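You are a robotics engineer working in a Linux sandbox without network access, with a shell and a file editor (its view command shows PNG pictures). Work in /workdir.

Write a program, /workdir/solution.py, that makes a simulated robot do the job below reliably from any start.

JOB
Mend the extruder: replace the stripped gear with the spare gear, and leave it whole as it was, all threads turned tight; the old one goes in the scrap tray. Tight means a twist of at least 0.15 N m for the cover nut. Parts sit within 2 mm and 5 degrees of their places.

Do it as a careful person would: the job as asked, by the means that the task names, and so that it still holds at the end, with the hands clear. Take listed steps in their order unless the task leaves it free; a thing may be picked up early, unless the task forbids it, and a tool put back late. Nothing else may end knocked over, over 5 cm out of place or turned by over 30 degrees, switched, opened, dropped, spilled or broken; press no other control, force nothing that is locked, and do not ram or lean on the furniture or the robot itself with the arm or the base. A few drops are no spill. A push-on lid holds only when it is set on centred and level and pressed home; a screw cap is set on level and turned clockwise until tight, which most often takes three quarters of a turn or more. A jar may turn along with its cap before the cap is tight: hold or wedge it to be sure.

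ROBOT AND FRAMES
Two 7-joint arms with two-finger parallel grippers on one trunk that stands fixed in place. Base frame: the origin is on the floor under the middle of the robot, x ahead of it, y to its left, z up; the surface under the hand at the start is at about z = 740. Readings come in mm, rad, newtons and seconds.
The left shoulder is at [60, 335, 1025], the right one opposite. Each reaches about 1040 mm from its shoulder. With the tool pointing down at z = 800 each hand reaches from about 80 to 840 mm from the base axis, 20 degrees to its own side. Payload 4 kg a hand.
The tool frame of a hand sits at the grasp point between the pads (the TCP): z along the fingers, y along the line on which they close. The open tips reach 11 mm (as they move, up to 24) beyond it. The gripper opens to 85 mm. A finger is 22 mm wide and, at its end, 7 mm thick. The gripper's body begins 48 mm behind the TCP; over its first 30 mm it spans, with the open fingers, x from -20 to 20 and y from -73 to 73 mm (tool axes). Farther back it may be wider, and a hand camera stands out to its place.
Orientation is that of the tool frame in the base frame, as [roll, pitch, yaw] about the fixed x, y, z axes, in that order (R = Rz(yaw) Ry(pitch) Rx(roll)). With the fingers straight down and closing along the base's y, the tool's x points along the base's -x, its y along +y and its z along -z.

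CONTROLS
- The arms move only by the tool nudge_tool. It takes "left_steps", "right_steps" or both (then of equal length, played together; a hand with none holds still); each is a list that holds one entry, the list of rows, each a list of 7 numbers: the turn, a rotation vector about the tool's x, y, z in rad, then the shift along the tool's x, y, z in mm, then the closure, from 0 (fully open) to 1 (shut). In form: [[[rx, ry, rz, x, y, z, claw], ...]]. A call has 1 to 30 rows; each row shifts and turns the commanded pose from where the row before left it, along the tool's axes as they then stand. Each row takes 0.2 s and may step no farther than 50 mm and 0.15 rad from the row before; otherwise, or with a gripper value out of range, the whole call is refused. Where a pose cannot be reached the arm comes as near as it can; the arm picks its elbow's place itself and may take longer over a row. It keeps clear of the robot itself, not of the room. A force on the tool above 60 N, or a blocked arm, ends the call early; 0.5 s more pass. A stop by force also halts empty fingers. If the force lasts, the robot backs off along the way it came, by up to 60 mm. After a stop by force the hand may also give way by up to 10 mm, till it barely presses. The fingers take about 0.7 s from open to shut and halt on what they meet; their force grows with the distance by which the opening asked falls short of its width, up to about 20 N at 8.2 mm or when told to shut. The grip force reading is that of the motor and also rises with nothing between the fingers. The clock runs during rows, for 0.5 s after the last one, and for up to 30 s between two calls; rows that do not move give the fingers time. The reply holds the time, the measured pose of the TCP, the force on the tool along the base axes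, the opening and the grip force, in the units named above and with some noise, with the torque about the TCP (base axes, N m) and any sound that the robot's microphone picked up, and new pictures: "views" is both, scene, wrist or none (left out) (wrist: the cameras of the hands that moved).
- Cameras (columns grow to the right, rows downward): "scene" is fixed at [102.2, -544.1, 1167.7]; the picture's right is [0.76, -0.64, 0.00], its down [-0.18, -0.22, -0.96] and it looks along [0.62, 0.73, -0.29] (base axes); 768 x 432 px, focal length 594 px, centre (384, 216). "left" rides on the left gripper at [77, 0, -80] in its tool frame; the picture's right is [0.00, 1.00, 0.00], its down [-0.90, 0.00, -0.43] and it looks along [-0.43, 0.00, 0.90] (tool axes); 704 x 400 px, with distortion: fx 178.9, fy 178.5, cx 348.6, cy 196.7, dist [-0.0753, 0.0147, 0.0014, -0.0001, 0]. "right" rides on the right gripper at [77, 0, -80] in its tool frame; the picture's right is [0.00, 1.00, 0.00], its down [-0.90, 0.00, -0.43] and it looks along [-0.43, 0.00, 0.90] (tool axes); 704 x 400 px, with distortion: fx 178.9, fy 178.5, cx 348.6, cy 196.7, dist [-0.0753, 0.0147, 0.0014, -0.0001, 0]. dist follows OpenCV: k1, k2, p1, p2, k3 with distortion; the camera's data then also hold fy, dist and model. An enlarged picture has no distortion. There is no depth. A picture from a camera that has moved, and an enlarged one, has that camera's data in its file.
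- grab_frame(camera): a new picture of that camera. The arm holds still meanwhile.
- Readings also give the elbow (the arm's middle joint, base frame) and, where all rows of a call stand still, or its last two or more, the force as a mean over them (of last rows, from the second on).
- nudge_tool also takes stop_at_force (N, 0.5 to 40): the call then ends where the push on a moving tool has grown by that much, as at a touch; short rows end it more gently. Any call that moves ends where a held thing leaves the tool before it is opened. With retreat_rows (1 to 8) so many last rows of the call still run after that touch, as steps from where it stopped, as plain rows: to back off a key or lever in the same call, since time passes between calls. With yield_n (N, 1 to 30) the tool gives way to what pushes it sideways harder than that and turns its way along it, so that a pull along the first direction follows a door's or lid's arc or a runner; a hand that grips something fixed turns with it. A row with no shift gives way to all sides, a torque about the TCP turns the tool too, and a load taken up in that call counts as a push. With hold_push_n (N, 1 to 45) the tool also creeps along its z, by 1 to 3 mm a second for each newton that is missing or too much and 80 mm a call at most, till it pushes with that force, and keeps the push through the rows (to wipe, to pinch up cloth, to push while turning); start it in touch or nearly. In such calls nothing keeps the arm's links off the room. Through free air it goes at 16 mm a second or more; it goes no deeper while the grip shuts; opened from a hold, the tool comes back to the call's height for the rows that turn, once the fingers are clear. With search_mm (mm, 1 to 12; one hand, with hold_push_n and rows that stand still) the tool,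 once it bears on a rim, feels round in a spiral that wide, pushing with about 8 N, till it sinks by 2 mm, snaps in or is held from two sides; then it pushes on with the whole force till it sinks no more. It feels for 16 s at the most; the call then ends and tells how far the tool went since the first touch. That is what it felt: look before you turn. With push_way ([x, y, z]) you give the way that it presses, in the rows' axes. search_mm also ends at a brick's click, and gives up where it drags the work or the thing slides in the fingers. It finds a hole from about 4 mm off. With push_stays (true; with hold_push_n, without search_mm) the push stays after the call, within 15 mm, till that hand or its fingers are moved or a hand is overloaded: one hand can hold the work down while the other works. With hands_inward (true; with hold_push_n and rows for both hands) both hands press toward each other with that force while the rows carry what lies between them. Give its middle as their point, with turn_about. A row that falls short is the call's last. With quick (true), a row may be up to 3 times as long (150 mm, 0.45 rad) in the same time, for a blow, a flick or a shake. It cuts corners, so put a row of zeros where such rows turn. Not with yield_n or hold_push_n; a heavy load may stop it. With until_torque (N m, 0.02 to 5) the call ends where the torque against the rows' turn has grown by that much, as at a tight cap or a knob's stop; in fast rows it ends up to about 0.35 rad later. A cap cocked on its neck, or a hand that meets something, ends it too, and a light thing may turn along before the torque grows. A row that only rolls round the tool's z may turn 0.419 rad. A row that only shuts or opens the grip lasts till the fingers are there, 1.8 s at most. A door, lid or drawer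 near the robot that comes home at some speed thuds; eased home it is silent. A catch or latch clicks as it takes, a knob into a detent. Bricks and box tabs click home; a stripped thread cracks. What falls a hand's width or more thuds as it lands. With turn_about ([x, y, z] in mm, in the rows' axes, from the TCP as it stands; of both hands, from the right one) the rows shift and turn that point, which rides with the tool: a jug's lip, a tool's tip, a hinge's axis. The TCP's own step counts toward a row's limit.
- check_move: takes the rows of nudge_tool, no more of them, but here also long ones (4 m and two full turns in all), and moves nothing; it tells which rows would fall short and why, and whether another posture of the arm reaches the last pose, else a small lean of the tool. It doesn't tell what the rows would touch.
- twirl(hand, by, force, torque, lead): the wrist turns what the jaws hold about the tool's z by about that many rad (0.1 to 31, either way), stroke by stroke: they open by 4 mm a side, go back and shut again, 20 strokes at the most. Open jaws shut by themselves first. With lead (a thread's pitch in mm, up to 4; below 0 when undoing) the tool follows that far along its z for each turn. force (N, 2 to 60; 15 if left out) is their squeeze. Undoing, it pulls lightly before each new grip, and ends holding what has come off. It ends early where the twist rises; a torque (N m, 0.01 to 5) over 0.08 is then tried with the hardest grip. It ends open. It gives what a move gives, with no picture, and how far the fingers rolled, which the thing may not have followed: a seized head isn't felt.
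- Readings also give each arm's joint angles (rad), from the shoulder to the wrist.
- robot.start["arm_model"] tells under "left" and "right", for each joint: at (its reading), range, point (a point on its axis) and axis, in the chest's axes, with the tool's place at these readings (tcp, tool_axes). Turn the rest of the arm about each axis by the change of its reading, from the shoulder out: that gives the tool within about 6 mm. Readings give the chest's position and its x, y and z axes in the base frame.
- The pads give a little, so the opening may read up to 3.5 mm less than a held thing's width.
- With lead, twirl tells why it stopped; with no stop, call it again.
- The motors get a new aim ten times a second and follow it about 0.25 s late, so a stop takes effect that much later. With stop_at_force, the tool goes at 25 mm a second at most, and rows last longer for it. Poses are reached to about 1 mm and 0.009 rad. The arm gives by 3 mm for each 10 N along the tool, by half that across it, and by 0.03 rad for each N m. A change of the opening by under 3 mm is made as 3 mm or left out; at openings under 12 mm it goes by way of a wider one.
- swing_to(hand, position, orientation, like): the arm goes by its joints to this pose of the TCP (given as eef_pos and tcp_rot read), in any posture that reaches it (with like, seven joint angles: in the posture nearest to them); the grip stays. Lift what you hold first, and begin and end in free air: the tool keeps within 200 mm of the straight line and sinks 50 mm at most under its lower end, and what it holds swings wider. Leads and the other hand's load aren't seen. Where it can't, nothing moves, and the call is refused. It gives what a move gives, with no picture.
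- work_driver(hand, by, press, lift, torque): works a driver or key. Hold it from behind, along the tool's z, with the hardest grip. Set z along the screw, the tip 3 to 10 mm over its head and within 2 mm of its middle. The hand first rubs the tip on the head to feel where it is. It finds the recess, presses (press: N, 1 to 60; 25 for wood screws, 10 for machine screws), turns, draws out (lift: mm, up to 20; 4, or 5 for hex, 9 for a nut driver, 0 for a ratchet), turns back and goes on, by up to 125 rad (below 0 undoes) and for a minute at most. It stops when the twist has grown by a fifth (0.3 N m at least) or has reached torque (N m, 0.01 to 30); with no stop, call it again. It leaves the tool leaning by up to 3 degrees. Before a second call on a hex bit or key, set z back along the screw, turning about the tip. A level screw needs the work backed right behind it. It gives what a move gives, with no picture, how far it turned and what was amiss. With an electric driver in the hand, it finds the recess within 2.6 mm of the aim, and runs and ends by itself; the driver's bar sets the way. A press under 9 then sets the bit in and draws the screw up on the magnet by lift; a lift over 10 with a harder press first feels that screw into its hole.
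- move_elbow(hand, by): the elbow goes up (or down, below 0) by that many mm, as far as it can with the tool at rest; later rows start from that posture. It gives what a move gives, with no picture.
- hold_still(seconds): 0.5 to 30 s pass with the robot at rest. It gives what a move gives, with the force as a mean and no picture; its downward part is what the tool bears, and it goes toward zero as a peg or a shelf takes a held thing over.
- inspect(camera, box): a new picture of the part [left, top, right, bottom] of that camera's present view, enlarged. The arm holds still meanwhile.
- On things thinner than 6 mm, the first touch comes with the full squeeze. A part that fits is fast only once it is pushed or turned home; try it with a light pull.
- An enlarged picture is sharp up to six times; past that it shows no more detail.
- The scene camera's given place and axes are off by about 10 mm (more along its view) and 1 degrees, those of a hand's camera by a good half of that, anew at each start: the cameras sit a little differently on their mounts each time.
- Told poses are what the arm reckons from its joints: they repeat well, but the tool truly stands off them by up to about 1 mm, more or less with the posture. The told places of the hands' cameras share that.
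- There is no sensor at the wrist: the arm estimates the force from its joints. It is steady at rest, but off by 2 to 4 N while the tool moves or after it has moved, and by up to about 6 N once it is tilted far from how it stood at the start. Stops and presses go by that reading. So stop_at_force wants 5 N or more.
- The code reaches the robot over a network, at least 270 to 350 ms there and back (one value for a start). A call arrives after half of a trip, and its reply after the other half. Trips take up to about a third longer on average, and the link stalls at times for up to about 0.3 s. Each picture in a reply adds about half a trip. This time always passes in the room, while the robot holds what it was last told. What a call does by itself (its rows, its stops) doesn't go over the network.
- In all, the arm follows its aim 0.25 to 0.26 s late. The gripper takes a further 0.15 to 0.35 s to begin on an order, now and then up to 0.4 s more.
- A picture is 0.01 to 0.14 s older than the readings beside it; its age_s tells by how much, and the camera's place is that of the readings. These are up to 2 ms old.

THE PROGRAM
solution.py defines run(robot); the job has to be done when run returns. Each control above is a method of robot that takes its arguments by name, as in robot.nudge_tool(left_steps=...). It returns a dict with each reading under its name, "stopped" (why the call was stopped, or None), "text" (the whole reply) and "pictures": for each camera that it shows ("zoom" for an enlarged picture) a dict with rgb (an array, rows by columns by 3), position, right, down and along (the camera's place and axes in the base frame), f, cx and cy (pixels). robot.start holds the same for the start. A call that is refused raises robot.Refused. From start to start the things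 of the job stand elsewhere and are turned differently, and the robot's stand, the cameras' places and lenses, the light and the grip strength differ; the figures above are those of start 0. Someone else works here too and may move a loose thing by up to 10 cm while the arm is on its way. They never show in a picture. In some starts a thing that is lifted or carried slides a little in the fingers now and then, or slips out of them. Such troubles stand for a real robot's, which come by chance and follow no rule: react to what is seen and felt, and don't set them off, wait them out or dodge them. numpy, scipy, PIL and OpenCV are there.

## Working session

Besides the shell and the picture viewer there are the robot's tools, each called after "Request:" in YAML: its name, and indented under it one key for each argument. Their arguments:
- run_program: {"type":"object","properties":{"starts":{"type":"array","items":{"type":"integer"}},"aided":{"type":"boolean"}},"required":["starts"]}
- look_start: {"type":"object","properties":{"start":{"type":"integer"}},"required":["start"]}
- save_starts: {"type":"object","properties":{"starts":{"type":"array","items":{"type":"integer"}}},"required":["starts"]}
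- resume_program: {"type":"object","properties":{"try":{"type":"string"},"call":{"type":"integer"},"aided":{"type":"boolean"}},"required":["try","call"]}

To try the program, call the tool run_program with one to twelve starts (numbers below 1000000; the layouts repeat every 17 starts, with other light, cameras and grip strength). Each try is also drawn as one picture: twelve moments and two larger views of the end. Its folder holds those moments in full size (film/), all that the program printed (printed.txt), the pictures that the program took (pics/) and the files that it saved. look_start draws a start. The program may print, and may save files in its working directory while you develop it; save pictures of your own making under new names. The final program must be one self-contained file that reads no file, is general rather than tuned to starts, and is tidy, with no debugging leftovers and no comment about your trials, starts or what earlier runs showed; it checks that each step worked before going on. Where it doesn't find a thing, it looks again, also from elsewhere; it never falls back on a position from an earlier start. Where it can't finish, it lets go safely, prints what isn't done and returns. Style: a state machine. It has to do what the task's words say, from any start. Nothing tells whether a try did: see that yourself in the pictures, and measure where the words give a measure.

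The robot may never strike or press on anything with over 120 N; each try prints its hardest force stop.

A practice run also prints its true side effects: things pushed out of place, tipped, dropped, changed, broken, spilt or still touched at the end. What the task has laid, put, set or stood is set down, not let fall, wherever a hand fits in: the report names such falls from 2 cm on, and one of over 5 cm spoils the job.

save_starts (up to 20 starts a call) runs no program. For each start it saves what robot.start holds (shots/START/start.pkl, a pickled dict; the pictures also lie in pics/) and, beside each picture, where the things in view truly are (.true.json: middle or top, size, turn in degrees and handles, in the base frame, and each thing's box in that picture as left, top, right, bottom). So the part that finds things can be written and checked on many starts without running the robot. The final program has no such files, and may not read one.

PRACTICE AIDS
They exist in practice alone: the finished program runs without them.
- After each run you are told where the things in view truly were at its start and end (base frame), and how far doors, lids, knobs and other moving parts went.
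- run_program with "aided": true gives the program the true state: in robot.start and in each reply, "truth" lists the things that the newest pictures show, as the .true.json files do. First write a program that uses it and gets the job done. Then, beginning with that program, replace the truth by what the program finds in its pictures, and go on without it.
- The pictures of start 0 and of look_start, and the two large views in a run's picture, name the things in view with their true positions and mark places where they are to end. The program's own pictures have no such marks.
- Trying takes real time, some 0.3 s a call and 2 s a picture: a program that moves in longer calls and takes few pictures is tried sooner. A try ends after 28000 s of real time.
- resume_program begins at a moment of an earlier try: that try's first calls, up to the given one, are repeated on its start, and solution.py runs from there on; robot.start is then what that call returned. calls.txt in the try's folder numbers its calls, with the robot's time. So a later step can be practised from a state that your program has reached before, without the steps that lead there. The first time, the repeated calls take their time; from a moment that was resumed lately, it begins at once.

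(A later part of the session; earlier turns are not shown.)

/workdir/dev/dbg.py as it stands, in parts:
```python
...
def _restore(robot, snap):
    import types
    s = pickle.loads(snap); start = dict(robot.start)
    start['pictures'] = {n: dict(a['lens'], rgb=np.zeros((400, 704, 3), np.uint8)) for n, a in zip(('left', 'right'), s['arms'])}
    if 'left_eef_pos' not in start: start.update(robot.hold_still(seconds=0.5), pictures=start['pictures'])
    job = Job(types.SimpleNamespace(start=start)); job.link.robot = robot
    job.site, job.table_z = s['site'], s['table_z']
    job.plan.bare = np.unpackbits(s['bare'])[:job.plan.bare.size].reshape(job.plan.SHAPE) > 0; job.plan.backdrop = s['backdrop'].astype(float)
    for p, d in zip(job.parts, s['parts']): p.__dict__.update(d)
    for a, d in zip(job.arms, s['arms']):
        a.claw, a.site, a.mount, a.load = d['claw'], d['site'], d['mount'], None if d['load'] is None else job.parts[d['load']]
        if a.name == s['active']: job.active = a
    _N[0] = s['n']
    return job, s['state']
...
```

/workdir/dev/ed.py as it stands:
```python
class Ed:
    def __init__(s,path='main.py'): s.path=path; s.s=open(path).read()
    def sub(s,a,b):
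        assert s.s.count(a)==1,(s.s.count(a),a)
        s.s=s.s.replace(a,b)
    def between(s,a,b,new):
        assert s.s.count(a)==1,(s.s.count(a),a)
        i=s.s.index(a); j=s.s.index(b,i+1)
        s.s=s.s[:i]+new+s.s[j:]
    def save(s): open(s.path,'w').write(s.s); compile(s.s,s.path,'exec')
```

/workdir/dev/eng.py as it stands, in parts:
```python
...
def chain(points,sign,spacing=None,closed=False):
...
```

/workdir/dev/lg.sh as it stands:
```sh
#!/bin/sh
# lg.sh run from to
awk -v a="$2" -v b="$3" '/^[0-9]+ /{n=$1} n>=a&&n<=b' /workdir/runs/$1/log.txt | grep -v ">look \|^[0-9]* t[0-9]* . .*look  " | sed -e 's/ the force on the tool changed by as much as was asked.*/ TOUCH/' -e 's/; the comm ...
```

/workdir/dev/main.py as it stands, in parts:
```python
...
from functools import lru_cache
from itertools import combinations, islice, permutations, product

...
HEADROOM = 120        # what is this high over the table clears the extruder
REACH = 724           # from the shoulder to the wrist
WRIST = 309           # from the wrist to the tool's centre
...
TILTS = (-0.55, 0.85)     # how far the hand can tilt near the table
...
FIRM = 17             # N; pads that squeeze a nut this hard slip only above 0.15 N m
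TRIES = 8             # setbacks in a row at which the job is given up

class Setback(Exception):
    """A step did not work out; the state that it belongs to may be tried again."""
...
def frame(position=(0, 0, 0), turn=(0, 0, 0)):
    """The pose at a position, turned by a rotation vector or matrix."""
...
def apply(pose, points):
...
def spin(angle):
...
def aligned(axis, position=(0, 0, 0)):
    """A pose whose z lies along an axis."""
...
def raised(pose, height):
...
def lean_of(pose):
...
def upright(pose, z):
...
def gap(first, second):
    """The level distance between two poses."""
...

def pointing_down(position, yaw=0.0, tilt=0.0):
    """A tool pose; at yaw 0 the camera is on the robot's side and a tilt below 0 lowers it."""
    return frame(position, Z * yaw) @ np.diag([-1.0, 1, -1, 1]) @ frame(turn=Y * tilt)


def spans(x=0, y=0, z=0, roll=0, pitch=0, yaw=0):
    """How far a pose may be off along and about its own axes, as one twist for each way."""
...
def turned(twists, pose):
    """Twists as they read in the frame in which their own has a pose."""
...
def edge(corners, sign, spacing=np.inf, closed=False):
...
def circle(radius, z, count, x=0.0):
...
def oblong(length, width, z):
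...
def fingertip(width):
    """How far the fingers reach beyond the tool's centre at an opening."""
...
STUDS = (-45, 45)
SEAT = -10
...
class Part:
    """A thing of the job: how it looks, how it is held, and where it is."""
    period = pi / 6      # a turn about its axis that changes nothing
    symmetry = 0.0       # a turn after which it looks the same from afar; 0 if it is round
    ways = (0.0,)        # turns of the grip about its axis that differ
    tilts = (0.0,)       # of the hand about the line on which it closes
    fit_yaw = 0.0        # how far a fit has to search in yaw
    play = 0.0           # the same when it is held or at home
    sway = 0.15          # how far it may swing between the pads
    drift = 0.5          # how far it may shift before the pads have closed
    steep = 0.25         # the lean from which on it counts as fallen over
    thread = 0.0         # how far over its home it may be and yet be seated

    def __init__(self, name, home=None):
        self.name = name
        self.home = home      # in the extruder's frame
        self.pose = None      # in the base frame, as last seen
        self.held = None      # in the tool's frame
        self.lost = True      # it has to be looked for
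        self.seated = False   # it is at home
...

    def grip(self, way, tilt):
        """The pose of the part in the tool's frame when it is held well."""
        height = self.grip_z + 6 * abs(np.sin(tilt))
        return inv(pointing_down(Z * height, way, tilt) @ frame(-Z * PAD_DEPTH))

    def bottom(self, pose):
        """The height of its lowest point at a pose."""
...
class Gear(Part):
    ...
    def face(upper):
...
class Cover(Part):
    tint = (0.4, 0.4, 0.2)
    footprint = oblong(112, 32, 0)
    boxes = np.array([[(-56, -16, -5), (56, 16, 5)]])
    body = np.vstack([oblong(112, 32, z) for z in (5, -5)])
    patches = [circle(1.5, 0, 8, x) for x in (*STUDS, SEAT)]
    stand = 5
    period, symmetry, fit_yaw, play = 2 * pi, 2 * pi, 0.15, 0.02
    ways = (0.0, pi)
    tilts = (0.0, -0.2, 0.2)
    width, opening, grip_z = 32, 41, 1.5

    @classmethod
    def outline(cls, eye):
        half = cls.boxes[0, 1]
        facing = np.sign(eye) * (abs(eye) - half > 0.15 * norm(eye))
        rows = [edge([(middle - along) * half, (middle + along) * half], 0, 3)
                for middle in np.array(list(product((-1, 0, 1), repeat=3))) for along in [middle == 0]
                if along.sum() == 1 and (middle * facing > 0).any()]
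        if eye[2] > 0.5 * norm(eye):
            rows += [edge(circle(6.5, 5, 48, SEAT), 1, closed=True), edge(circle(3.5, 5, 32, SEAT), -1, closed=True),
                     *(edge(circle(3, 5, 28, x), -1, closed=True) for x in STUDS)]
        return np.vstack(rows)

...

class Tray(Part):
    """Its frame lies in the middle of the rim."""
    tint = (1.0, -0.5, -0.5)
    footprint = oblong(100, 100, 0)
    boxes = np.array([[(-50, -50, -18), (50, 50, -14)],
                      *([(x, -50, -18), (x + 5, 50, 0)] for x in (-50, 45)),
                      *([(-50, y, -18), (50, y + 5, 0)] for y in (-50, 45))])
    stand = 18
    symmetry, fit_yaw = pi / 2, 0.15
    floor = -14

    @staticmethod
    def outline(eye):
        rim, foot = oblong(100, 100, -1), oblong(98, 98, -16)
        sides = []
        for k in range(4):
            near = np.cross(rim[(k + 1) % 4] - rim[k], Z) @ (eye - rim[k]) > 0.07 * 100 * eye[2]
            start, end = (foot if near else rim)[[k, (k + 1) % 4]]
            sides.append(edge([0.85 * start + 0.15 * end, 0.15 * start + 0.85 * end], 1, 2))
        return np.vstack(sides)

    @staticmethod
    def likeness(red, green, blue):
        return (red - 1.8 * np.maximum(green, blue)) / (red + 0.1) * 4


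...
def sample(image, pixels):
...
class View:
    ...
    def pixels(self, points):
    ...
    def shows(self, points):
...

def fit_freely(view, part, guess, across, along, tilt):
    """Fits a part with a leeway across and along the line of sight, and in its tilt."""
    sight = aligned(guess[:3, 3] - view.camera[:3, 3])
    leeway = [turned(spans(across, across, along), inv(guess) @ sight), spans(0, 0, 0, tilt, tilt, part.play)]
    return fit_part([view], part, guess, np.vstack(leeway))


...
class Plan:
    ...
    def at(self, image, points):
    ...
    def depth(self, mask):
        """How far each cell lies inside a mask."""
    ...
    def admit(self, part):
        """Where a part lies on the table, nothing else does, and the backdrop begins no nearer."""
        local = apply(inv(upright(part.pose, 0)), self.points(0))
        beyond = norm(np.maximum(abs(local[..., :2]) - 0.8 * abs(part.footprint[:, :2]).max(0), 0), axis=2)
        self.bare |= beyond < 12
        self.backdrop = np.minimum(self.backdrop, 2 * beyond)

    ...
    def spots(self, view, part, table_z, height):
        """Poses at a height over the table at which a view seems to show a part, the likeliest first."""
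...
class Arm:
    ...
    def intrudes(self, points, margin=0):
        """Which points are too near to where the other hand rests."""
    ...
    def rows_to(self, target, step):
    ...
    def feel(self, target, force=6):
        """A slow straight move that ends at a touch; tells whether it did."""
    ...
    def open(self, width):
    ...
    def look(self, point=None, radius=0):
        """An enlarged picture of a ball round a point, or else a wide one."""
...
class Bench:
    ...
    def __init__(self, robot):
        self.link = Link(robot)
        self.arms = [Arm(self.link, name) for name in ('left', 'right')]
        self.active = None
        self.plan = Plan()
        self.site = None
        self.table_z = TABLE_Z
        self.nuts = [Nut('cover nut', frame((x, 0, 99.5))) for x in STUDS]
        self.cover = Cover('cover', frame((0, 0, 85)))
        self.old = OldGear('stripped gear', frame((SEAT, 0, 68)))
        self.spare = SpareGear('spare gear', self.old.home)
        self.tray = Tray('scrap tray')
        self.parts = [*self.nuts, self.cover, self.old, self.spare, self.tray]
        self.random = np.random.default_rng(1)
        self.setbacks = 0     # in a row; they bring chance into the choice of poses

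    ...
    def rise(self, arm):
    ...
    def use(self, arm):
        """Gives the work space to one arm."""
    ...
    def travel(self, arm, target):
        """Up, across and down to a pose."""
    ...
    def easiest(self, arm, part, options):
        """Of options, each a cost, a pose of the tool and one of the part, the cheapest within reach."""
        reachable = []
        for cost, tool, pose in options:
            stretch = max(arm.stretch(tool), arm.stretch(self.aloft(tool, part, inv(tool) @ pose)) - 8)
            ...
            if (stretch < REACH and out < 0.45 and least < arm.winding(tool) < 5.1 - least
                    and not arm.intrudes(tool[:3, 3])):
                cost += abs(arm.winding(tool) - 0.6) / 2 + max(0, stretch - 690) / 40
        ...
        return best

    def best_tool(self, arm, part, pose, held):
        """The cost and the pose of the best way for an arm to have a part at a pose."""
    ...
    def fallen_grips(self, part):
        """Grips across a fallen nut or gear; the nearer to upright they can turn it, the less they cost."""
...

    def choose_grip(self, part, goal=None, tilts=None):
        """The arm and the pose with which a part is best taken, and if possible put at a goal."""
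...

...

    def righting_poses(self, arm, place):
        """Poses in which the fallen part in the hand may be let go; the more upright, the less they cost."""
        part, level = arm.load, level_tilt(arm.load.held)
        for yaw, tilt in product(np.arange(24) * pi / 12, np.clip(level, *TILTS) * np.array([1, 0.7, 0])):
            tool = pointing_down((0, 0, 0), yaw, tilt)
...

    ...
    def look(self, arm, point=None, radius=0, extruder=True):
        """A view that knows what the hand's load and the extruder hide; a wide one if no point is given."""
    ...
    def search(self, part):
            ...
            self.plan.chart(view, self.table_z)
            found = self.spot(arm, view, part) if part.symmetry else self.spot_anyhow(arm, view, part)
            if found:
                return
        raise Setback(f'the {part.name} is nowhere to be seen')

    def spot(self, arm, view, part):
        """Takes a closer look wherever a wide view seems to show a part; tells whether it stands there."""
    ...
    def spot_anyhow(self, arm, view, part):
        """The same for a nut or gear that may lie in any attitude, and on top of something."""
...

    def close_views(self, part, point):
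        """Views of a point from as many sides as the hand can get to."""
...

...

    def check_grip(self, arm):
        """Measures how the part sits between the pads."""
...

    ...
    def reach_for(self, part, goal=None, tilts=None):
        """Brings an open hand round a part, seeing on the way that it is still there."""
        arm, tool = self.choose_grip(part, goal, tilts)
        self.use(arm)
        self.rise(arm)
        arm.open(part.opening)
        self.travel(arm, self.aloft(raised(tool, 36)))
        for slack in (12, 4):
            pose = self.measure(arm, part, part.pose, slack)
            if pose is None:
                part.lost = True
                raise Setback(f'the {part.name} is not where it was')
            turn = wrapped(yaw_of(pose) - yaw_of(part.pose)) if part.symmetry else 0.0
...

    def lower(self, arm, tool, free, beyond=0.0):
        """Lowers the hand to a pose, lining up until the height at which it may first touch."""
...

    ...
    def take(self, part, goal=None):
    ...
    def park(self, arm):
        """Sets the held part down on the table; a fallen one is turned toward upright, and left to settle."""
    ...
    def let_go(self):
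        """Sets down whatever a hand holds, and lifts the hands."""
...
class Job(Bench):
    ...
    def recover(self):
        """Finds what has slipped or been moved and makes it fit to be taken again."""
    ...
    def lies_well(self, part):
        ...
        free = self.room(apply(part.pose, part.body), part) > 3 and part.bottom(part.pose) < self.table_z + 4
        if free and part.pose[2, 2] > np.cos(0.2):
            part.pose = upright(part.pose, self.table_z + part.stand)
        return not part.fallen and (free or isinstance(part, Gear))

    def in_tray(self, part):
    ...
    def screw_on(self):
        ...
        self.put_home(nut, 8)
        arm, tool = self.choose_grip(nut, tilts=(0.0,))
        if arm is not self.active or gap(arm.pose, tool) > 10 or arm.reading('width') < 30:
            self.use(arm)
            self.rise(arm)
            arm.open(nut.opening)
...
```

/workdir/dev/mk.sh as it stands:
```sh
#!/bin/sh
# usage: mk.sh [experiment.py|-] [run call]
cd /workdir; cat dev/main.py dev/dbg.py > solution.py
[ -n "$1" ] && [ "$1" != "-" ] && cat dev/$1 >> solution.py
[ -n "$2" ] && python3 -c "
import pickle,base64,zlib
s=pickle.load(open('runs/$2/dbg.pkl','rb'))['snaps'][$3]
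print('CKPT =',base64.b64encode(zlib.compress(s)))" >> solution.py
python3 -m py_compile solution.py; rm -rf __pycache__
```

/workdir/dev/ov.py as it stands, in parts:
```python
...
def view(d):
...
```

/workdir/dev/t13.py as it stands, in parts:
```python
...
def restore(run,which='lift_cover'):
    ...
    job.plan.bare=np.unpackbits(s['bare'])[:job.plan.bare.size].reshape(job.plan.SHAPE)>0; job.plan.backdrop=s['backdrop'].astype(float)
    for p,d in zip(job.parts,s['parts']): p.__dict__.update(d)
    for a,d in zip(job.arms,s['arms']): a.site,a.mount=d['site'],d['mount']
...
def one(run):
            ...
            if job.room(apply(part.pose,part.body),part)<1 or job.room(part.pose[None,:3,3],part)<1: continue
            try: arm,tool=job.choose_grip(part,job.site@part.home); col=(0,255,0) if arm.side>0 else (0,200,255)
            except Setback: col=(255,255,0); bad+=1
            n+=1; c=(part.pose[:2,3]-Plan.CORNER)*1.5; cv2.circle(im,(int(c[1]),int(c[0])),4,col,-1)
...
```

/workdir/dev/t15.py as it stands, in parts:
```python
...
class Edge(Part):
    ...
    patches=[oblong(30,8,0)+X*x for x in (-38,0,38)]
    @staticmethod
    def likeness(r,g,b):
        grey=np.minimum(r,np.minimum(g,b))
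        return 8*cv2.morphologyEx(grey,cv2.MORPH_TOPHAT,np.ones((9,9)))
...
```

```bash
cd /workdir/dev; python - <<'E'
from ed import Ed
e=Ed()
e.sub("from itertools import combinations, islice","from itertools import chain, combinations, islice")
e.sub('''def pointing_down(''','''def off_way(point, start, end):
    """The level distance of a point from a straight way; for arrays of either, many distances."""
    way, offset = (end - start)[..., :2], (point - start)[..., :2]
    share = (offset * way).sum(-1, keepdims=True) / ((way * way).sum(-1, keepdims=True) + 1e-9)
    return norm(offset - share.clip(0, 1) * way, axis=-1)


def pointing_down(''')
e.sub('''    tilts = (0.0,)       # of the hand about the line on which it closes
''','''    tilts = (0.0,)       # of the hand about the line on which it closes
    shifts = (0,)        # of the grip from its middle
    swing = TILTS        # how far the hand may tilt to right it
''')
e.sub('''    steep = 0.25         # the lean from which on it counts as fallen over
''','''    plumb = 0.2          # the lean up to which it counts as upright
    steep = 0.25         # the lean from which on it counts as fallen over
''')
e.sub('''    def grip(self, way, tilt):''','''    def grip(self, way, tilt, shift=0):''')
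e.sub('''inv(pointing_down(Z * height, way, tilt) @''','''inv(pointing_down((shift, 0, height), way, tilt) @''')
e.sub('''    body = np.vstack([oblong(112, 32, z) for z in (5, -5)])
    patches = [circle(1.5, 0, 8, x) for x in (*STUDS, SEAT)]
    stand = 5
    period, symmetry, fit_yaw, play = 2 * pi, 2 * pi, 0.15, 0.02
    ways = (0.0, pi)
    tilts = (0.0, -0.2, 0.2)
''','''    body = np.array(list(product(np.linspace(-56, 56, 9), (-16, 16), (-5, 5))))
    holes = ((STUDS[0], 3), (SEAT, 3.5), (STUDS[1], 3))
    patches = [circle(1.5, 0, 8, x) for x, _ in holes]
    stand = 5
    period, symmetry, fit_yaw, play = 2 * pi, 2 * pi, 0.15, 0.02
    ways, tilts, shifts = (0.0, pi), (0.0, -0.2, 0.2), (0, -25, 25)
    swing, plumb, steep = (-0.55, 1.3), 0.04, 2.5
''')
e.between('''        if eye[2] > 0.5 * norm(eye):
            rows += [edge(circle(6.5''','''    @staticmethod
    def likeness(red, green, blue):
        """It has the table's''','''        if abs(eye[2]) > 0.5 * norm(eye):
            rows += [edge(circle(r, 5 * facing[2], 30, x), -facing[2], closed=True) for x, r in cls.holes]
            if eye[2] > 0:
                rows.append(edge(circle(6.5, 5, 48, SEAT), 1, closed=True))
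        return np.vstack(rows)

    @staticmethod
    def shows_bearing(view, pose):
        """Tells whether the ring round the middle hole is there, as it is on the upper face alone."""
        rings = np.array([apply(pose, circle(radius, 5, 48, SEAT)) for radius in (5.2, 7.8)])
        inner, outer = sample(view.rgb.mean(2), view.pixels(rings))
        return view.shows(rings).all() and abs(np.median(inner / (outer + 1e-6)) - 1) > 0.045

''')
e.sub('''class Tray(Part):''','''class CoverEdge(Part):
    """The narrow face of the cover when it stands on edge: a light bar between two shadows."""
    footprint = oblong(112, 10, 0)
    patches = [oblong(30, 8, 0) + X * x for x in (-38, 0, 38)]
    symmetry = pi

    @staticmethod
    def likeness(red, green, blue):
        return 8 * cv2.morphologyEx(np.min([red, green, blue], 0), cv2.MORPH_TOPHAT, np.ones((9, 9)))


class Tray(Part):''')
e.sub('''def fit_freely(view, part, guess, across, along, tilt):
    """Fits a part with a leeway across and along the line of sight, and in its tilt."""
    sight = aligned(guess[:3, 3] - view.camera[:3, 3])
    leeway = [turned(spans(across, across, along), inv(guess) @ sight), spans(0, 0, 0, tilt, tilt, part.play)]
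''','''def fit_freely(view, part, guess, across, along, tilt, yaw=0):
    """Fits a part with a leeway across and along the line of sight, and in its attitude."""
    sight = aligned(guess[:3, 3] - view.camera[:3, 3])
    leeway = [turned(spans(across, across, along), inv(guess) @ sight), spans(0, 0, 0, tilt, tilt, part.play + yaw)]
''')
e.between('''        local = apply(inv(upright(part.pose, 0))''','''        self.bare |=''','''        beyond = norm((self.points(0) - part.pose[:3, 3])[..., :2], axis=2) - part.footprint[:, 1].max()
''')
e.sub("np.minimum(self.backdrop, 2 * beyond)","np.minimum(self.backdrop, 2 * beyond.clip(0))")
e.sub("and not arm.intrudes(tool[:3, 3])):","and not arm.intrudes(apply(tool, [0 * Z, -WRIST * Z])).any()):")
e.between('''    def choose_grip(''','''    def righting_poses(''','''    def end_grips(self, cover):
        """Grips at either end of the upturned cover, by which it can be swung over the other end."""
        for way in cover.ways:
            held = cover.grip(way, TILTS[0], -44 * np.cos(way))
            yield 0, cover.pose @ frame(turn=X * pi) @ inv(held), cover.pose

    def choose_grip(self, part, goal=None, tilts=None):
        """The arm and the pose with which a part is best taken, and if possible put at a goal."""
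        if part.bottom(part.pose) < self.table_z + 2:
            self.plan.admit(part)
        options = []
        for arm in self.arms:
            if part.fallen:
                grips = self.end_grips(part) if part is self.cover else self.fallen_grips(part)
                options.append((*self.easiest(arm, part, grips), arm))
                continue
            for way, tilt, shift in product(part.ways, tilts or part.tilts, part.shifts):
                held = part.grip(way, tilt, shift)
                cost, tool = self.best_tool(arm, part, part.pose, held)
                if tool is not None and goal is not None:
                    cost += min(50, self.best_tool(arm, part, goal, held)[0])
                options.append((cost + abs(shift) / 5, tool, arm))
        _, tool, arm = min(options, key=lambda option: option[0] + 0.2 * (option[2] is not self.active))
        return arm, tool

    def parking_places(self, arm, part):
        """Poses on bare table for a part; the best are near, well away from all else, and not beyond other parts."""
        start, points = part.pose[:3, 3], self.plan.points(self.table_z + part.stand)
        beside = Z * (self.table_z + HEADROOM + 40 + WRIST) - arm.shoulder
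        cost = norm(points - start, axis=2) + 6 * (norm(points * [1, 1, 0] + beside, axis=2) - REACH + 50).clip(0)
        room = self.plan.depth(self.plan.bare)
        for other in self.parts:
            if other is not part and not other.lost and not other.seated:
                room = np.minimum(room, norm((points - other.pose[:3, 3])[..., :2], axis=2) - other.radius)
                cost += 3 * (part.radius + other.radius - off_way(other.pose[:3, 3], start, points)).clip(0)
        if self.cover.seated and part is not self.cover:
            for place in islice(self.parking_places(arm, self.cover), 1):
                room = np.minimum(room, off_way(points, self.site[:3, 3], place[:3, 3]) - self.cover.radius)
        cost += 6 * (part.radius + 55 + 40 * part.fallen - room).clip(0)
        cost[(room < part.radius + 15) | arm.intrudes(points, margin=15)] = np.inf
        while np.isfinite(cost.min()):
            best = points[np.unravel_index(cost.argmin(), cost.shape)]
            yield frame(best, self.site[:3, :3])
            cost[norm(points - best, axis=2) < 30] = np.inf

''')
e.sub("np.clip(level, *TILTS) * np.array([1, 0.7, 0]))","np.clip(level, *part.swing) * np.array([1, 0.7, 0]))")
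e.sub('''            found = self.spot(arm, view, part) if part.symmetry else self.spot_anyhow(arm, view, part)
            if found:
''','''            spot = {self.tray: self.spot, self.cover: self.spot_cover}.get(part, self.spot_anyhow)
            if spot(arm, view, part):
''')
e.sub('''    def close_views(self, part, point):''','''    def spot_cover(self, arm, view, cover):
        """The same for the cover, which may also be propped up, stand on edge or lie on its face."""
        flat = [[guess @ spin(way) @ frame(turn=X * roll) for way in cover.ways for roll in (0, -0.5, 0.5)]
                for guess in self.plan.spots(view, cover, self.table_z, 10)]
        on_edge = [[guess @ frame(-16 * Z, X * roll) for roll in (-pi / 2, pi / 2)]
                   for guess in self.plan.spots(view, CoverEdge('cover'), self.table_z, 32)]
        for guesses in flat[:1] + on_edge[:2] + flat[1:]:
            close = self.look(arm, guesses[0][:3, 3], cover.radius + 22)
            fit = max((fit_freely(close, cover, guess, 6, 14, 0.22, 0.05) for guess in guesses),
                      key=lambda fit: fit.quality)
            pose = raised(fit.pose, max(0, self.table_z - cover.bottom(fit.pose)))
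            if fit.quality > 0.68 and gap(pose, fit.guess) < 25 and cover.bottom(fit.pose) > self.table_z - 4:
                views = chain([close], self.close_views(cover, pose[:3, 3]))
                face_up = lean_of(pose) > 0.5 or any(cover.shows_bearing(view, pose) for view in views)
                cover.pose, cover.lost = pose if face_up else pose @ frame(turn=X * pi), False
                return True
        return False

    def close_views(self, part, point):''')
e.sub('''        arm, tool = self.choose_grip(part, goal, tilts)
        self.use(arm)
''','''        arm, tool = self.choose_grip(part, goal, tilts)
        if tool is None:
            if part is self.cover and not part.seated:
                self.draw_clear(part)
            raise Setback(f'no hand could get round the {part.name}')
        self.use(arm)
''')
e.sub('''    def lower(self, arm, tool, free''','''    def draw_clear(self, cover):
        """Rests the fingertips on the cover and draws it into the open, which also tips it off its edge."""
        points = apply(cover.pose, cover.body)
        across = np.arctan2(cover.pose[0, 0], -cover.pose[1, 0])

        def ease(shift):
            room = sum(min(25, self.room(points + share * shift, cover)) for share in (0.2, 0.6, 1))
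            return room + 30 * self.plan.at(self.plan.bare, points + shift).mean() - abs(shift @ cover.pose[:3, 0]) / 3

        shift = max((apply(spin(across + k * pi / 6), 60 * X) for k in range(12)), key=ease)
        top = np.array([*cover.pose[:2, 3], points[:, 2].max() + fingertip(cover.opening)])
        tools = [(20 * share, pointing_down(top + share * shift, across + way), cover.pose)
                 for share in (0, 0.1, 0.2) for way in cover.ways]
        _, tool, arm = min(((*self.easiest(arm, cover, tools), arm) for arm in self.arms), key=lambda option: option[0])
        if tool is not None:
            self.use(arm)
            self.rise(arm)
            arm.open(cover.opening)
            self.travel(arm, raised(tool, 8))
            cover.lost = True
            if arm.feel(raised(tool, self.table_z + 4 - points[:, 2].max())):
                arm.play(arm.rows_to(frame(shift) @ arm.pose, 5), hold_push_n=DRAG)

    def lower(self, arm, tool, free''')
e.sub('''TRIES = 8 ''','''DRAG = 8              # N; the push with which the fingertips draw the cover along
TRIES = 8 ''')
e.sub('''        if free and part.pose[2, 2] > np.cos(0.2):
            part.pose = upright(part.pose, self.table_z + part.stand)
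        return not part.fallen and (free or isinstance(part, Gear))
''','''        if free and part.pose[2, 2] > np.cos(part.plumb):
            part.pose = upright(part.pose, self.table_z + part.stand)
            return True
        return isinstance(part, Gear) and not part.fallen
''')
e.sub('''        arm, tool = self.choose_grip(nut, tilts=(0.0,))
        if arm is not''','''        arm, tool = self.choose_grip(nut, tilts=(0.0,))
        if tool is None:
            raise Setback('no hand could get round the nut on its stud')
        if arm is not''')
e.save()
E
tail -3 ../runs/029_start9/calls.txt; head -3 ../runs/029_start9/calls.txt; tail -4 ../runs/029_start9/log.txt | cut -c1-100;  grep -n "SPOTS\|fit_anyhow\|_stack()" dbg.py | cut -c1-150
```

```text
151 635.5 s nudge_tool
152 636.9 s hold_still
153 637.2 s inspect
1 2.5 s nudge_tool
2 4.1 s nudge_tool
3 6.7 s nudge_tool
143 t625 l travel>move  [569.1, -28.2, 884.9] y0.30 F [-0.9, 0.2, 2.3] Tz 0.12 w 24.7 0.0  
146 t629 l travel>wind_to>roll  [569.2, -28.9, 884.6] y1.90 F [0.4, 1.3, 0.0] Tz -0.01 w 24.7 0.0  
147 t631 l travel>move  [568.9, -29.1, 884.3] y1.90 F [0.9, 1.2, 0.5] Tz -0.01 w 24.7 0.0  
150 t636 l travel>move  [569.0, -28.8, 883.7] y-2.88 F [0.8, 0.6, 1.6] Tz 0.12 w 24.7 0.1  
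11:def _stack():
34:        log('%d t%.0f %s %s %s' % (_N[0], r['clock'], h[0], _stack(), opts or ''), r[h + '_eef_pos'], 'y%.2f' % wrapped(r[h + '_tcp_rot'][2] + pi),
41:    _VIEWS.append(dict(n=v.n, tool=v.tool, mount=self.mount, width=v.width, f=v.focal, c=v.centre, hand=self.name, where=_stack(), truth=v.truth, s
48:    if 'fit_anyhow' in _stack() or _stack().endswith('examine>fit_freely'): return f
49:    return _logfit(views, part, guess, leeway, f, _stack().split('>')[-1])
50:_any0 = fit_anyhow
51:def fit_anyhow(view, part, point, depth):
76:    s = _spots0(self, view, part, *a); log('   %d SPOTS' % view.n, part.name, [p[:2, 3].round().astype(int).tolist() for p in s]); return s
```

```bash
cd /workdir/dev; cat > x5.py <<'E'
def experiment(job, state):
    job.cover.lost = True
    for i in range(5):
        try:
            job.recover(); job.park(job.take(job.cover)); print('OK'); break
        except Setback as s:
            print(s); job.let_go()
E
python fake.py 0 0 1 4 8 12 2>&1 | tail -20; ./mk.sh x5.py 024_start1 153; tail -1 ../runs/024_start1/calls.txt
```

```text
seed 0 layout 0 OK calls 334 clock 1361 cpu 1
seed 1 layout 1 OK calls 332 clock 1355 cpu 1
seed 4 layout 4 OK calls 339 clock 1374 cpu 1
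     169 REACH 732 @fit_gear>put_home>take>lift>rise>move
seed 8 layout 8 OK calls 332 clock 1353 cpu 1
seed 12 layout 12 OK calls 333 clock 1359 cpu 1
154 636.7 s inspect
```

Request:
resume_program:
  try: "024_start1"
  call: 154
  aided: true

```text
start 1: the program ran to its end; ended at 862 s after 136 calls; force stops 0; side effects: none; picture: runs/031_start1/film.png
truly, at the start (base frame, mm): spare gear middle [605.0, -215.0, 759.0], turned 43.0 degrees; extruder cover middle [581.0, -76.0, 825.0], turned -90.0 degrees; cover nut middle [581.0, -31.0, 837.0], turned -90.0 degrees; cover nut middle [581.0, -121.0, 837.0], turned -90.0 degrees; stripped gear middle [581.0, -86.0, 808.0], turned -84.0 degrees; scrap tray top [561.0, 58.0, 744.0], turned 88.0 degrees; scrap tray middle [561.0, 58.0, 749.0], turned -92.0 degrees; yellow fuse middle [555.0, -374.0, 756.0], turned -90.0 degrees; extruder leaflet middle [813.0, 52.0, 873.0], turned -83.0 degrees; blue motor driver middle [607.0, -374.0, 759.0], turned -90.0 degrees; red fuse middle [555.0, -419.0, 756.0], turned -90.0 degrees
truly, at the end (base frame, mm): spare gear middle [605.0, -215.0, 759.0], turned 43.0 degrees; extruder cover middle [342.0, -184.0, 745.0], turned -90.0 degrees; cover nut middle [413.0, -56.0, 747.0], turned -89.0 degrees; cover nut middle [494.0, -193.0, 747.0], turned -90.0 degrees; stripped gear middle [581.0, -87.0, 808.0], turned -85.0 degrees; scrap tray top [561.0, 58.0, 744.0], turned 88.0 degrees; yellow fuse middle [555.0, -374.0, 756.0], turned -90.0 degrees; red fuse middle [555.0, -419.0, 756.0], turned -90.0 degrees; blue motor driver middle [607.0, -374.0, 759.0], turned -90.0 degrees; scrap tray middle [561.0, 58.0, 749.0], turned -92.0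 degrees; wireless module middle [555.0, -464.0, 754.0], turned -90.0 degrees; gold motor driver middle [607.0, -419.0, 759.0], turned -90.0 degrees; blue motor driver middle [607.0, -464.0, 759.0], turned -90.0 degrees; blue motor driver middle [607.0, -509.0, 759.0], turned -90.0 degrees
no hand could get round the cover
OK
clock 860.9 calls 289 pics 23 cpu 26
```

```bash
cd /workdir/dev; ./lg.sh 031_start1 0 999 175 | awk '/FIT fit_freely/{k=$1; q=$5; if(!(k in b)||q>bq[k]){b[k]=$0;bq[k]=q}; last=k; next} {if(last!=""){print b[last]; last=""} print}' | grep -v "close_views\|lower>\|wind_to\|rise>move" | head -90
```

```text
=== RECOVER after call 153
155 t642 l find_again>travel>move  [580.3,-76.0,883.5] y0.30 F [0.2,-1.6,-0.6] T -0.08 w 25.2 0.0  
      TRUTH spare gear [605.0,-215.0,759.0] yaw 43.0 tilt 0
      TRUTH extruder cover [509.0,-86.0,745.0] yaw -76.0 tilt 180
      TRUTH cover nut [461.0,-44.0,747.0] yaw -89.0 tilt 0
      TRUTH cover nut [494.0,-193.0,747.0] yaw -90.0 tilt 0
      TRUTH stripped gear [581.0,-87.0,808.0] yaw -85.0 tilt 0
      TRUTH scrap tray [561.0,58.0,749.0] yaw -92.0 tilt 0
   157 FIT fit_freely cover q0.26 [580.8 -80.1 826.3] y90.1 l2.3 moved [-0.2 -4.1 -0.7] err [71.8  5.9 81.3] tyaw -76.0 ttilt 180.0
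158 t646 l find_again>search>travel>move  [585.8,-85.4,941.0] y0.31 F [-0.4,-1.0,-0.2] T -0.07 w 25.2 0.0  
   160 SPOTS cover [[508,-86],[562,110],[566,-402]]
   160 SPOTS cover [[834,-416],[892,-498],[690,110],[538,-84],[718,-20]]
   162 FIT fit_freely cover q0.78 [508.6 -85.4 745.1] y104.3 l1.0 moved [ 0.6  0.6 -5. ] err [-0.4  0.6  0.1] tyaw -76.0 ttilt 180.0
184 t686 l take>reach_for>draw_clear>open  [508.8,-84.8,884.4] y-1.48 F [-1.1,-1.1,-2.0] T 0.0 w 41.3 0.2  
186 t692 l take>reach_for>draw_clear>travel>move  [508.7,-86.4,884.2] y0.25 F [-0.9,-1.1,-0.3] T -0.16 w 41.3 0.1  
187 t694 l take>reach_for>draw_clear>travel>move  [508.5,-85.8,782.5] y0.25 F [-0.2,-0.1,0.2] T -0.09 w 41.3 0.1  
188 t696 l take>reach_for>draw_clear>feel f6 [507.5,-85.4,772.2] y0.25 F [-0.1,0.3,0.3] T -0.03 w 41.3 0.3 stopped in row 6 (left hand): TOUCH
189 t699 l take>reach_for>draw_clear {'hold_push_n': 8} [452.0,-101.4,772.0] y0.25 F [0.2,-0.7,7.3] T -0.07 w 42.0 1.3  
!!! SETBACK no hand could get round the cover
=== RECOVER after call 190
192 t704 l find_again>search>travel>move  [538.8,-85.3,939.6] y0.30 F [-0.6,-0.2,0.3] T -0.09 w 41.3 0.0  
      TRUTH extruder cover [452.0,-102.0,745.0] yaw -76.0 tilt 180
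      TRUTH cover nut [413.0,-56.0,747.0] yaw -89.0 tilt 0
   194 SPOTS cover [[452,-102],[578,-384],[516,64],[610,64],[704,-100]]
   194 SPOTS cover [[832,-470],[704,-30],[538,-72],[604,-384],[444,-108]]
   196 FIT fit_freely cover q0.78 [ 452.4 -102.   745.3] y103.9 l0.8 moved [ 0.4 -0.  -4.9] err [ 0.4 -0.   0.3] tyaw -76.0 ttilt 180.0
220 t750 r take>reach_for>open  [452.2,-102.3,884.2] y1.48 F [-0.1,-0.4,-1.3] T 0.12 w 41.3 0.1  
221 t752 r take>reach_for>travel>move  [465.1,-154.0,884.2] y1.81 F [0.1,-2.6,-0.1] T -0.13 w 41.3 0.2  
   223 FIT fit_freely cover q0.97 [ 452.2 -101.9  745.3] y-76.0 l0.1 moved [-0.2  0.1 -0.8] err [0.2 0.1 0.3] tyaw -76.0 ttilt 180.0
224 t756 r take>reach_for>move  [465.0,-154.1,800.9] y1.81 F [0.5,-0.8,-0.9] T -0.11 w 41.3 0.1  
   226 FIT fit_freely cover q0.90 [ 452.2 -102.1  745.4] y-76.1 l0.2 moved [ 0.1 -0.2  0.2] err [ 0.2 -0.1  0.4] tyaw -76.0 ttilt 180.0
231 t766 r take>grasp>shut  [465.0,-153.4,765.7] y1.82 F [-0.5,-2.8,2.9] T 0.22 w 31.9 33.9  
232 t767 r take>lift>feel f14 [465.0,-153.5,770.2] y1.82 F [0.5,-1.8,-0.8] T 0.08 w 31.9 33.6  
236 t777 r park>travel>move  [374.0,-356.2,960.2] y-1.56 F [1.3,-1.1,2.1] T 0.36 w 31.9 34.2  
237 t779 r park>travel>move  [373.9,-355.7,853.1] y-1.57 F [1.5,-2.5,1.4] T 0.4 w 31.9 34.0  
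238 t781 r park>set_down>feel f6 [373.7,-355.8,839.4] y-1.57 F [2.8,-3.0,6.0] T 0.69 w 31.9 34.1  
239 t783 r park>set_down>release>open  [373.7,-355.7,839.4] y-1.57 F [3.1,-2.3,1.4] T 0.66 w 41.3 0.0  
240 t784 r park>set_down>release>move  [373.4,-355.8,866.9] y-1.58 F [3.8,-0.6,0.5] T 0.56 w 41.3 0.0  
242 t789 r find_again>search>travel>move  [403.7,-322.1,940.3] y-0.29 F [-0.4,1.0,-1.2] T -0.01 w 41.3 0.1  
      TRUTH extruder cover [373.0,-362.0,745.0] yaw -90.0 tilt 0
   244 SPOTS cover [[372,-362],[566,-406]]
   244 SPOTS cover [[524,-92],[692,-52],[706,98],[562,-230],[358,-362]]
   246 FIT fit_freely cover q0.97 [ 372.  -361.8  747.2] y90.2 l2.5 moved [-0.   0.2 -3. ] err [-1.   0.2  2.2] tyaw -90.0 ttilt 0.0
247 t801 r take>reach_for>open  [403.8,-322.2,940.2] y-0.30 F [-0.2,1.0,-1.6] T -0.01 w 41.3 0.0  
248 t804 r take>reach_for>travel>move  [373.5,-362.2,883.6] y-1.57 F [0.8,-0.1,-2.0] T 0.11 w 41.3 0.0  
   250 FIT fit_freely cover q0.96 [ 372.9 -361.4  746.7] y89.9 l1.3 moved [ 0.9  0.4 -0.5] err [-0.1  0.6  1.7] tyaw -90.0 ttilt 0.0
251 t807 r take>reach_for>move  [373.7,-361.4,801.8] y-1.57 F [0.6,-1.7,0.4] T 0.04 w 41.3 0.1  
   253 FIT fit_freely cover q0.93 [ 373.  -361.6  746.3] y90.0 l0.5 moved [ 0.  -0.1 -0.1] err [-0.   0.4  1.3] tyaw -90.0 ttilt 0.0
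258 t816 r take>grasp>shut  [374.0,-362.3,765.3] y-1.58 F [1.3,-1.1,-0.5] T 0.15 w 31.9 33.9  
259 t818 r take>lift>feel f14 [373.6,-362.3,771.0] y-1.58 F [0.4,-1.8,-0.8] T -0.26 w 31.9 34.0  
261 t822 r park>travel>move  [340.9,-184.1,884.8] y-1.57 F [1.1,-1.6,-1.3] T -0.06 w 31.9 33.5  
262 t824 r park>travel>move  [342.7,-184.7,778.5] y-1.57 F [0.8,-0.7,-1.1] T -0.04 w 31.9 33.8  
263 t826 r park>set_down>feel f6 [342.0,-185.3,769.3] y-1.57 F [1.4,-0.2,-0.7] T 0.04 w 31.9 33.3 stopped in row 6 (right hand): TOUCH
264 t828 r park>set_down>release>open  [342.3,-184.5,769.2] y-1.58 F [0.7,-0.4,-1.2] T -0.04 w 41.3 0.0  
265 t829 r park>set_down>release>move  [342.3,-185.1,799.4] y-1.58 F [1.6,0.1,-1.8] T 0.02 w 41.3 0.0  
      TRUTH extruder cover [342.0,-184.0,745.0] yaw -91.0 tilt 0
   267 FIT measure cover q0.94 [ 342.2 -184.2  746. ] y89.3 l0.0 moved [ 0.2 -0.2  0.9] err [ 0.2 -0.2  1. ] tyaw -91.0 ttilt 0.0
   267 FIT measure cover q0.65 [ 342.2 -184.2  745.7] y-90.7 l0.0 moved [ 0.2 -0.2  0.6] err [ 0.2 -0.2  0.7] tyaw -91.0 ttilt 0.0
269 t834 r reach_for>open  [341.5,-184.6,884.5] y-1.58 F [1.5,-0.3,-1.4] T 0.05 w 41.3 0.1  
270 t835 r reach_for>travel>move  [342.6,-183.5,884.4] y-1.57 F [0.4,-0.2,-1.3] T -0.07 w 41.3 0.1  
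   272 FIT measure cover q0.95 [ 342.3 -184.4  745.8] y89.4 l0.0 moved [ 0.3 -0.4  0.6] err [ 0.3 -0.4  0.8] tyaw -91.0 ttilt 0.0
   272 FIT measure cover q0.65 [ 342.3 -184.4  745.6] y-90.6 l0.0 moved [ 0.3 -0.4  0.4] err [ 0.3 -0.4  0.6] tyaw -91.0 ttilt 0.0
273 t839 r reach_for>move  [341.4,-183.7,800.6] y-1.58 F [1.6,-0.6,-0.5] T 0.03 w 41.3 0.0  
   275 FIT measure cover q0.93 [ 342.2 -184.4  745.9] y89.4 l0.0 moved [-0.1  0.   0.1] err [ 0.2 -0.4  0.9] tyaw -91.0 ttilt 0.0
   275 FIT measure cover q0.66 [ 342.2 -184.4  745.6] y-90.6 l0.0 moved [-0.1  0.1 -0.2] err [ 0.2 -0.4  0.6] tyaw -91.0 ttilt 0.0
280 t849 r grasp>shut  [342.0,-184.0,766.1] y-1.58 F [-0.2,-1.2,0.4] T 0.03 w 31.9 34.1  
281 t850 r lift>feel f14 [342.1,-184.2,772.0] y-1.58 F [0.4,-1.2,-1.8] T -0.21 w 31.9 34.2  
283 t853 r travel>move  [342.1,-183.9,885.2] y-1.57 F [-0.9,-0.4,-0.8] T -0.08 w 31.9 33.7  
284 t854 r travel>move  [342.0,-183.3,779.5] y-1.56 F [-0.5,-0.8,-2.0] T 0.25 w 31.9 34.0  
285 t856 r set_down>feel f6 [342.2,-183.1,766.2] y-1.56 F [0.4,-0.2,-1.3] T 0.1 w 31.9 33.6 stopped in row 7 (right hand): TOUCH
286 t858 r set_down>release>open  [342.2,-183.2,766.2] y-1.56 F [0.3,-0.5,-1.7] T 0.11 w 41.3 0.1  
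287 t860 r set_down>release>move  [342.5,-183.2,796.4] y-1.56 F [-0.7,-1.1,-1.1] T 0.18 w 41.3 0.0  
      TRUTH extruder cover [342.0,-184.0,745.0] yaw -90.0 tilt 0
   289 FIT measure cover q0.93 [ 342.1 -183.8  746. ] y90.3 l0.0 moved [0.1 0.2 0.8] err [0.1 0.2 1. ] tyaw -90.0 ttilt 0.0
   289 FIT measure cover q0.67 [ 342.1 -183.8  745.7] y-89.7 l0.0 moved [0.1 0.2 0.5] err [0.1 0.2 0.7] tyaw -90.0 ttilt 0.0
```

View /workdir/runs/031_start1/film.png

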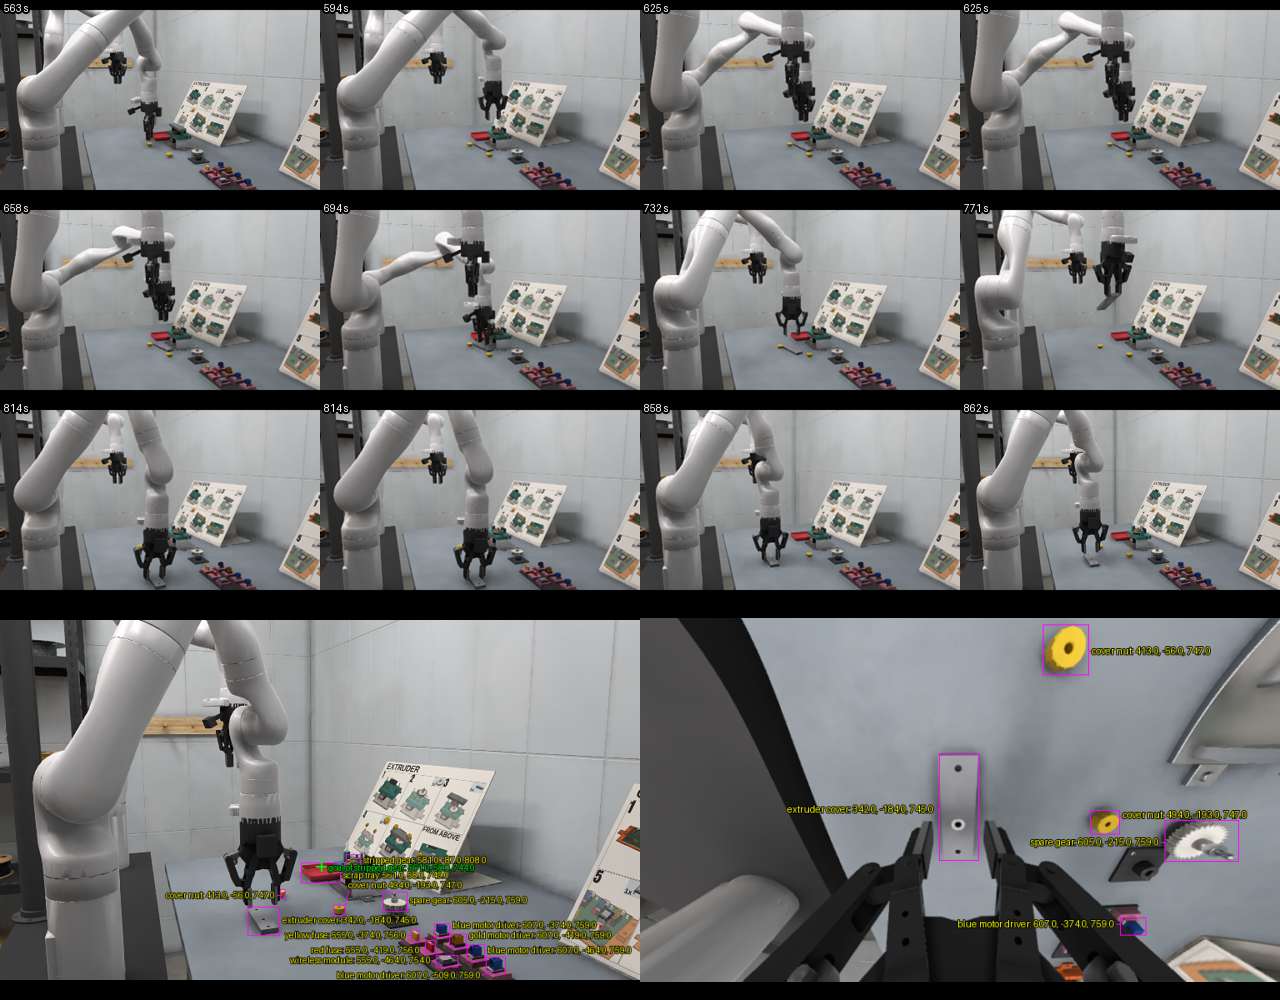

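```bash
cd /workdir/dev; python - <<'E'
from ed import Ed
e=Ed()
e.sub("(-0.55, 1.3), 0.04, 2.5","(-0.55, 1.3), 0.06, 2.5")
e.sub("self.parts = [*self.nuts, self.cover, self.old, self.spare, self.tray]","self.parts = [self.cover, *self.nuts, self.old, self.spare, self.tray]")
e.sub('''    def check_grip(self, arm):''','''    def doubt(self, part):
        """Has a part looked for again, and with it the loose ones that were near it."""
        for other in self.parts:
            if other is part or not (other.lost or other.seated or other.done) and gap(other.pose, part.pose) < 120:
                other.lost = True

    def check_grip(self, arm):''')
e.sub('''                self.draw_clear(part)
''','''                self.draw_clear(part)
            self.doubt(part)
''')
e.sub('''            part.lost = True
            raise Setback(f'the hand met something''','''            self.doubt(part)
            raise Setback(f'the hand met something''')
e.sub('''            cover.lost = True
            if arm.feel''','''            if arm.feel''')
e.save()
e=Ed('dbg.py')
e.sub("    for p, d in zip(job.parts, s['parts']): p.__dict__.update(d)","    for p, d in zip(sorted(job.parts, key=lambda p: p.name), sorted(s['parts'], key=lambda d: d['name'])): p.__dict__.update(d)")
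e.save()
e=Ed('t13.py')
e.sub("zip(job.parts,s['parts'])","zip(sorted(job.parts,key=lambda p:p.name),sorted(s['parts'],key=lambda d:d['name']))")
e.sub("try: arm,tool=job.choose_grip(part,job.site@part.home); col=(0,255,0) if arm.side>0 else (0,200,255)\n            except Setback: col=(255,255,0); bad+=1","keep=job.plan.bare.copy(),job.plan.backdrop.copy(); arm,tool=job.choose_grip(part,job.site@part.home); job.plan.bare,job.plan.backdrop=keep; col=(255,255,0) if tool is None else (0,255,0) if arm.side>0 else (0,200,255)")
e.save()
E
cat > lg2.sh <<'E'
#!/bin/sh
./lg.sh $1 ${2:-0} ${3:-9999} ${4:-170} | awk '/FIT (fit_freely|measure)/{k=$1; q=$5; if(!(k in b)||q>bq[k]){b[k]=$0;bq[k]=q}; last=k; next} {if(last!=""){print b[last]; last=""} print}' | grep -v "close_views\|lower>\|wind_to\|rise>move\|travel>move\|>open\|release>move\|reach_for>move"
E
chmod +x lg2.sh; ./mk.sh x5.py 028_start9 153; tail -1 ../runs/028_start9/calls.txt;  tail -1 ../runs/026_start1/calls.txt
```

```text
154 636.5 s inspect
181 685.1 s inspect
```

Request:
resume_program:
  try: "028_start9"
  call: 154
  aided: true

```text
start 9: the program ran to its end; ended at 993 s after 207 calls; force stops 0; side effects: none; picture: runs/032_start9/film.png
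truly, at the start (base frame, mm): spare gear middle [687.0, -120.0, 759.0], turned -24.0 degrees; extruder cover middle [631.0, -26.0, 825.0], turned -90.0 degrees; cover nut middle [631.0, 19.0, 837.0], turned -90.0 degrees; cover nut middle [631.0, -71.0, 837.0], turned -90.0 degrees; stripped gear middle [631.0, -36.0, 808.0], turned -84.0 degrees; scrap tray top [631.0, 189.0, 744.0], turned 90.0 degrees; scrap tray middle [631.0, 189.0, 749.0], turned -90.0 degrees; blue motor driver middle [657.0, -324.0, 759.0], turned -90.0 degrees
truly, at the end (base frame, mm): spare gear middle [687.0, -120.0, 759.0], turned -24.0 degrees; extruder cover middle [362.0, -243.0, 745.0], turned -90.0 degrees; cover nut middle [533.0, 84.0, 747.0], turned -90.0 degrees; cover nut middle [541.0, -143.0, 747.0], turned -89.0 degrees; stripped gear middle [631.0, -37.0, 808.0], turned -85.0 degrees; scrap tray top [631.0, 189.0, 744.0], turned 90.0 degrees; yellow fuse middle [605.0, -324.0, 756.0], turned -90.0 degrees; red fuse middle [605.0, -369.0, 756.0], turned -90.0 degrees; wireless module middle [605.0, -414.0, 754.0], turned -90.0 degrees; blue motor driver middle [657.0, -324.0, 759.0], turned -90.0 degrees; gold motor driver middle [657.0, -369.0, 759.0], turned -90.0 degrees; blue motor driver middle [657.0, -414.0, 759.0], turned -90.0 degrees; blue motor driver middle [657.0, -459.0, 759.0], turned -90.0 degrees; scrap tray middle [631.0, 189.0, 749.0], turned -90.0 degrees
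no hand could get round the cover
no hand could get round the cover
the cover slipped out of the fingers
OK
clock 992.5 calls 360 pics 39 cpu 53
```

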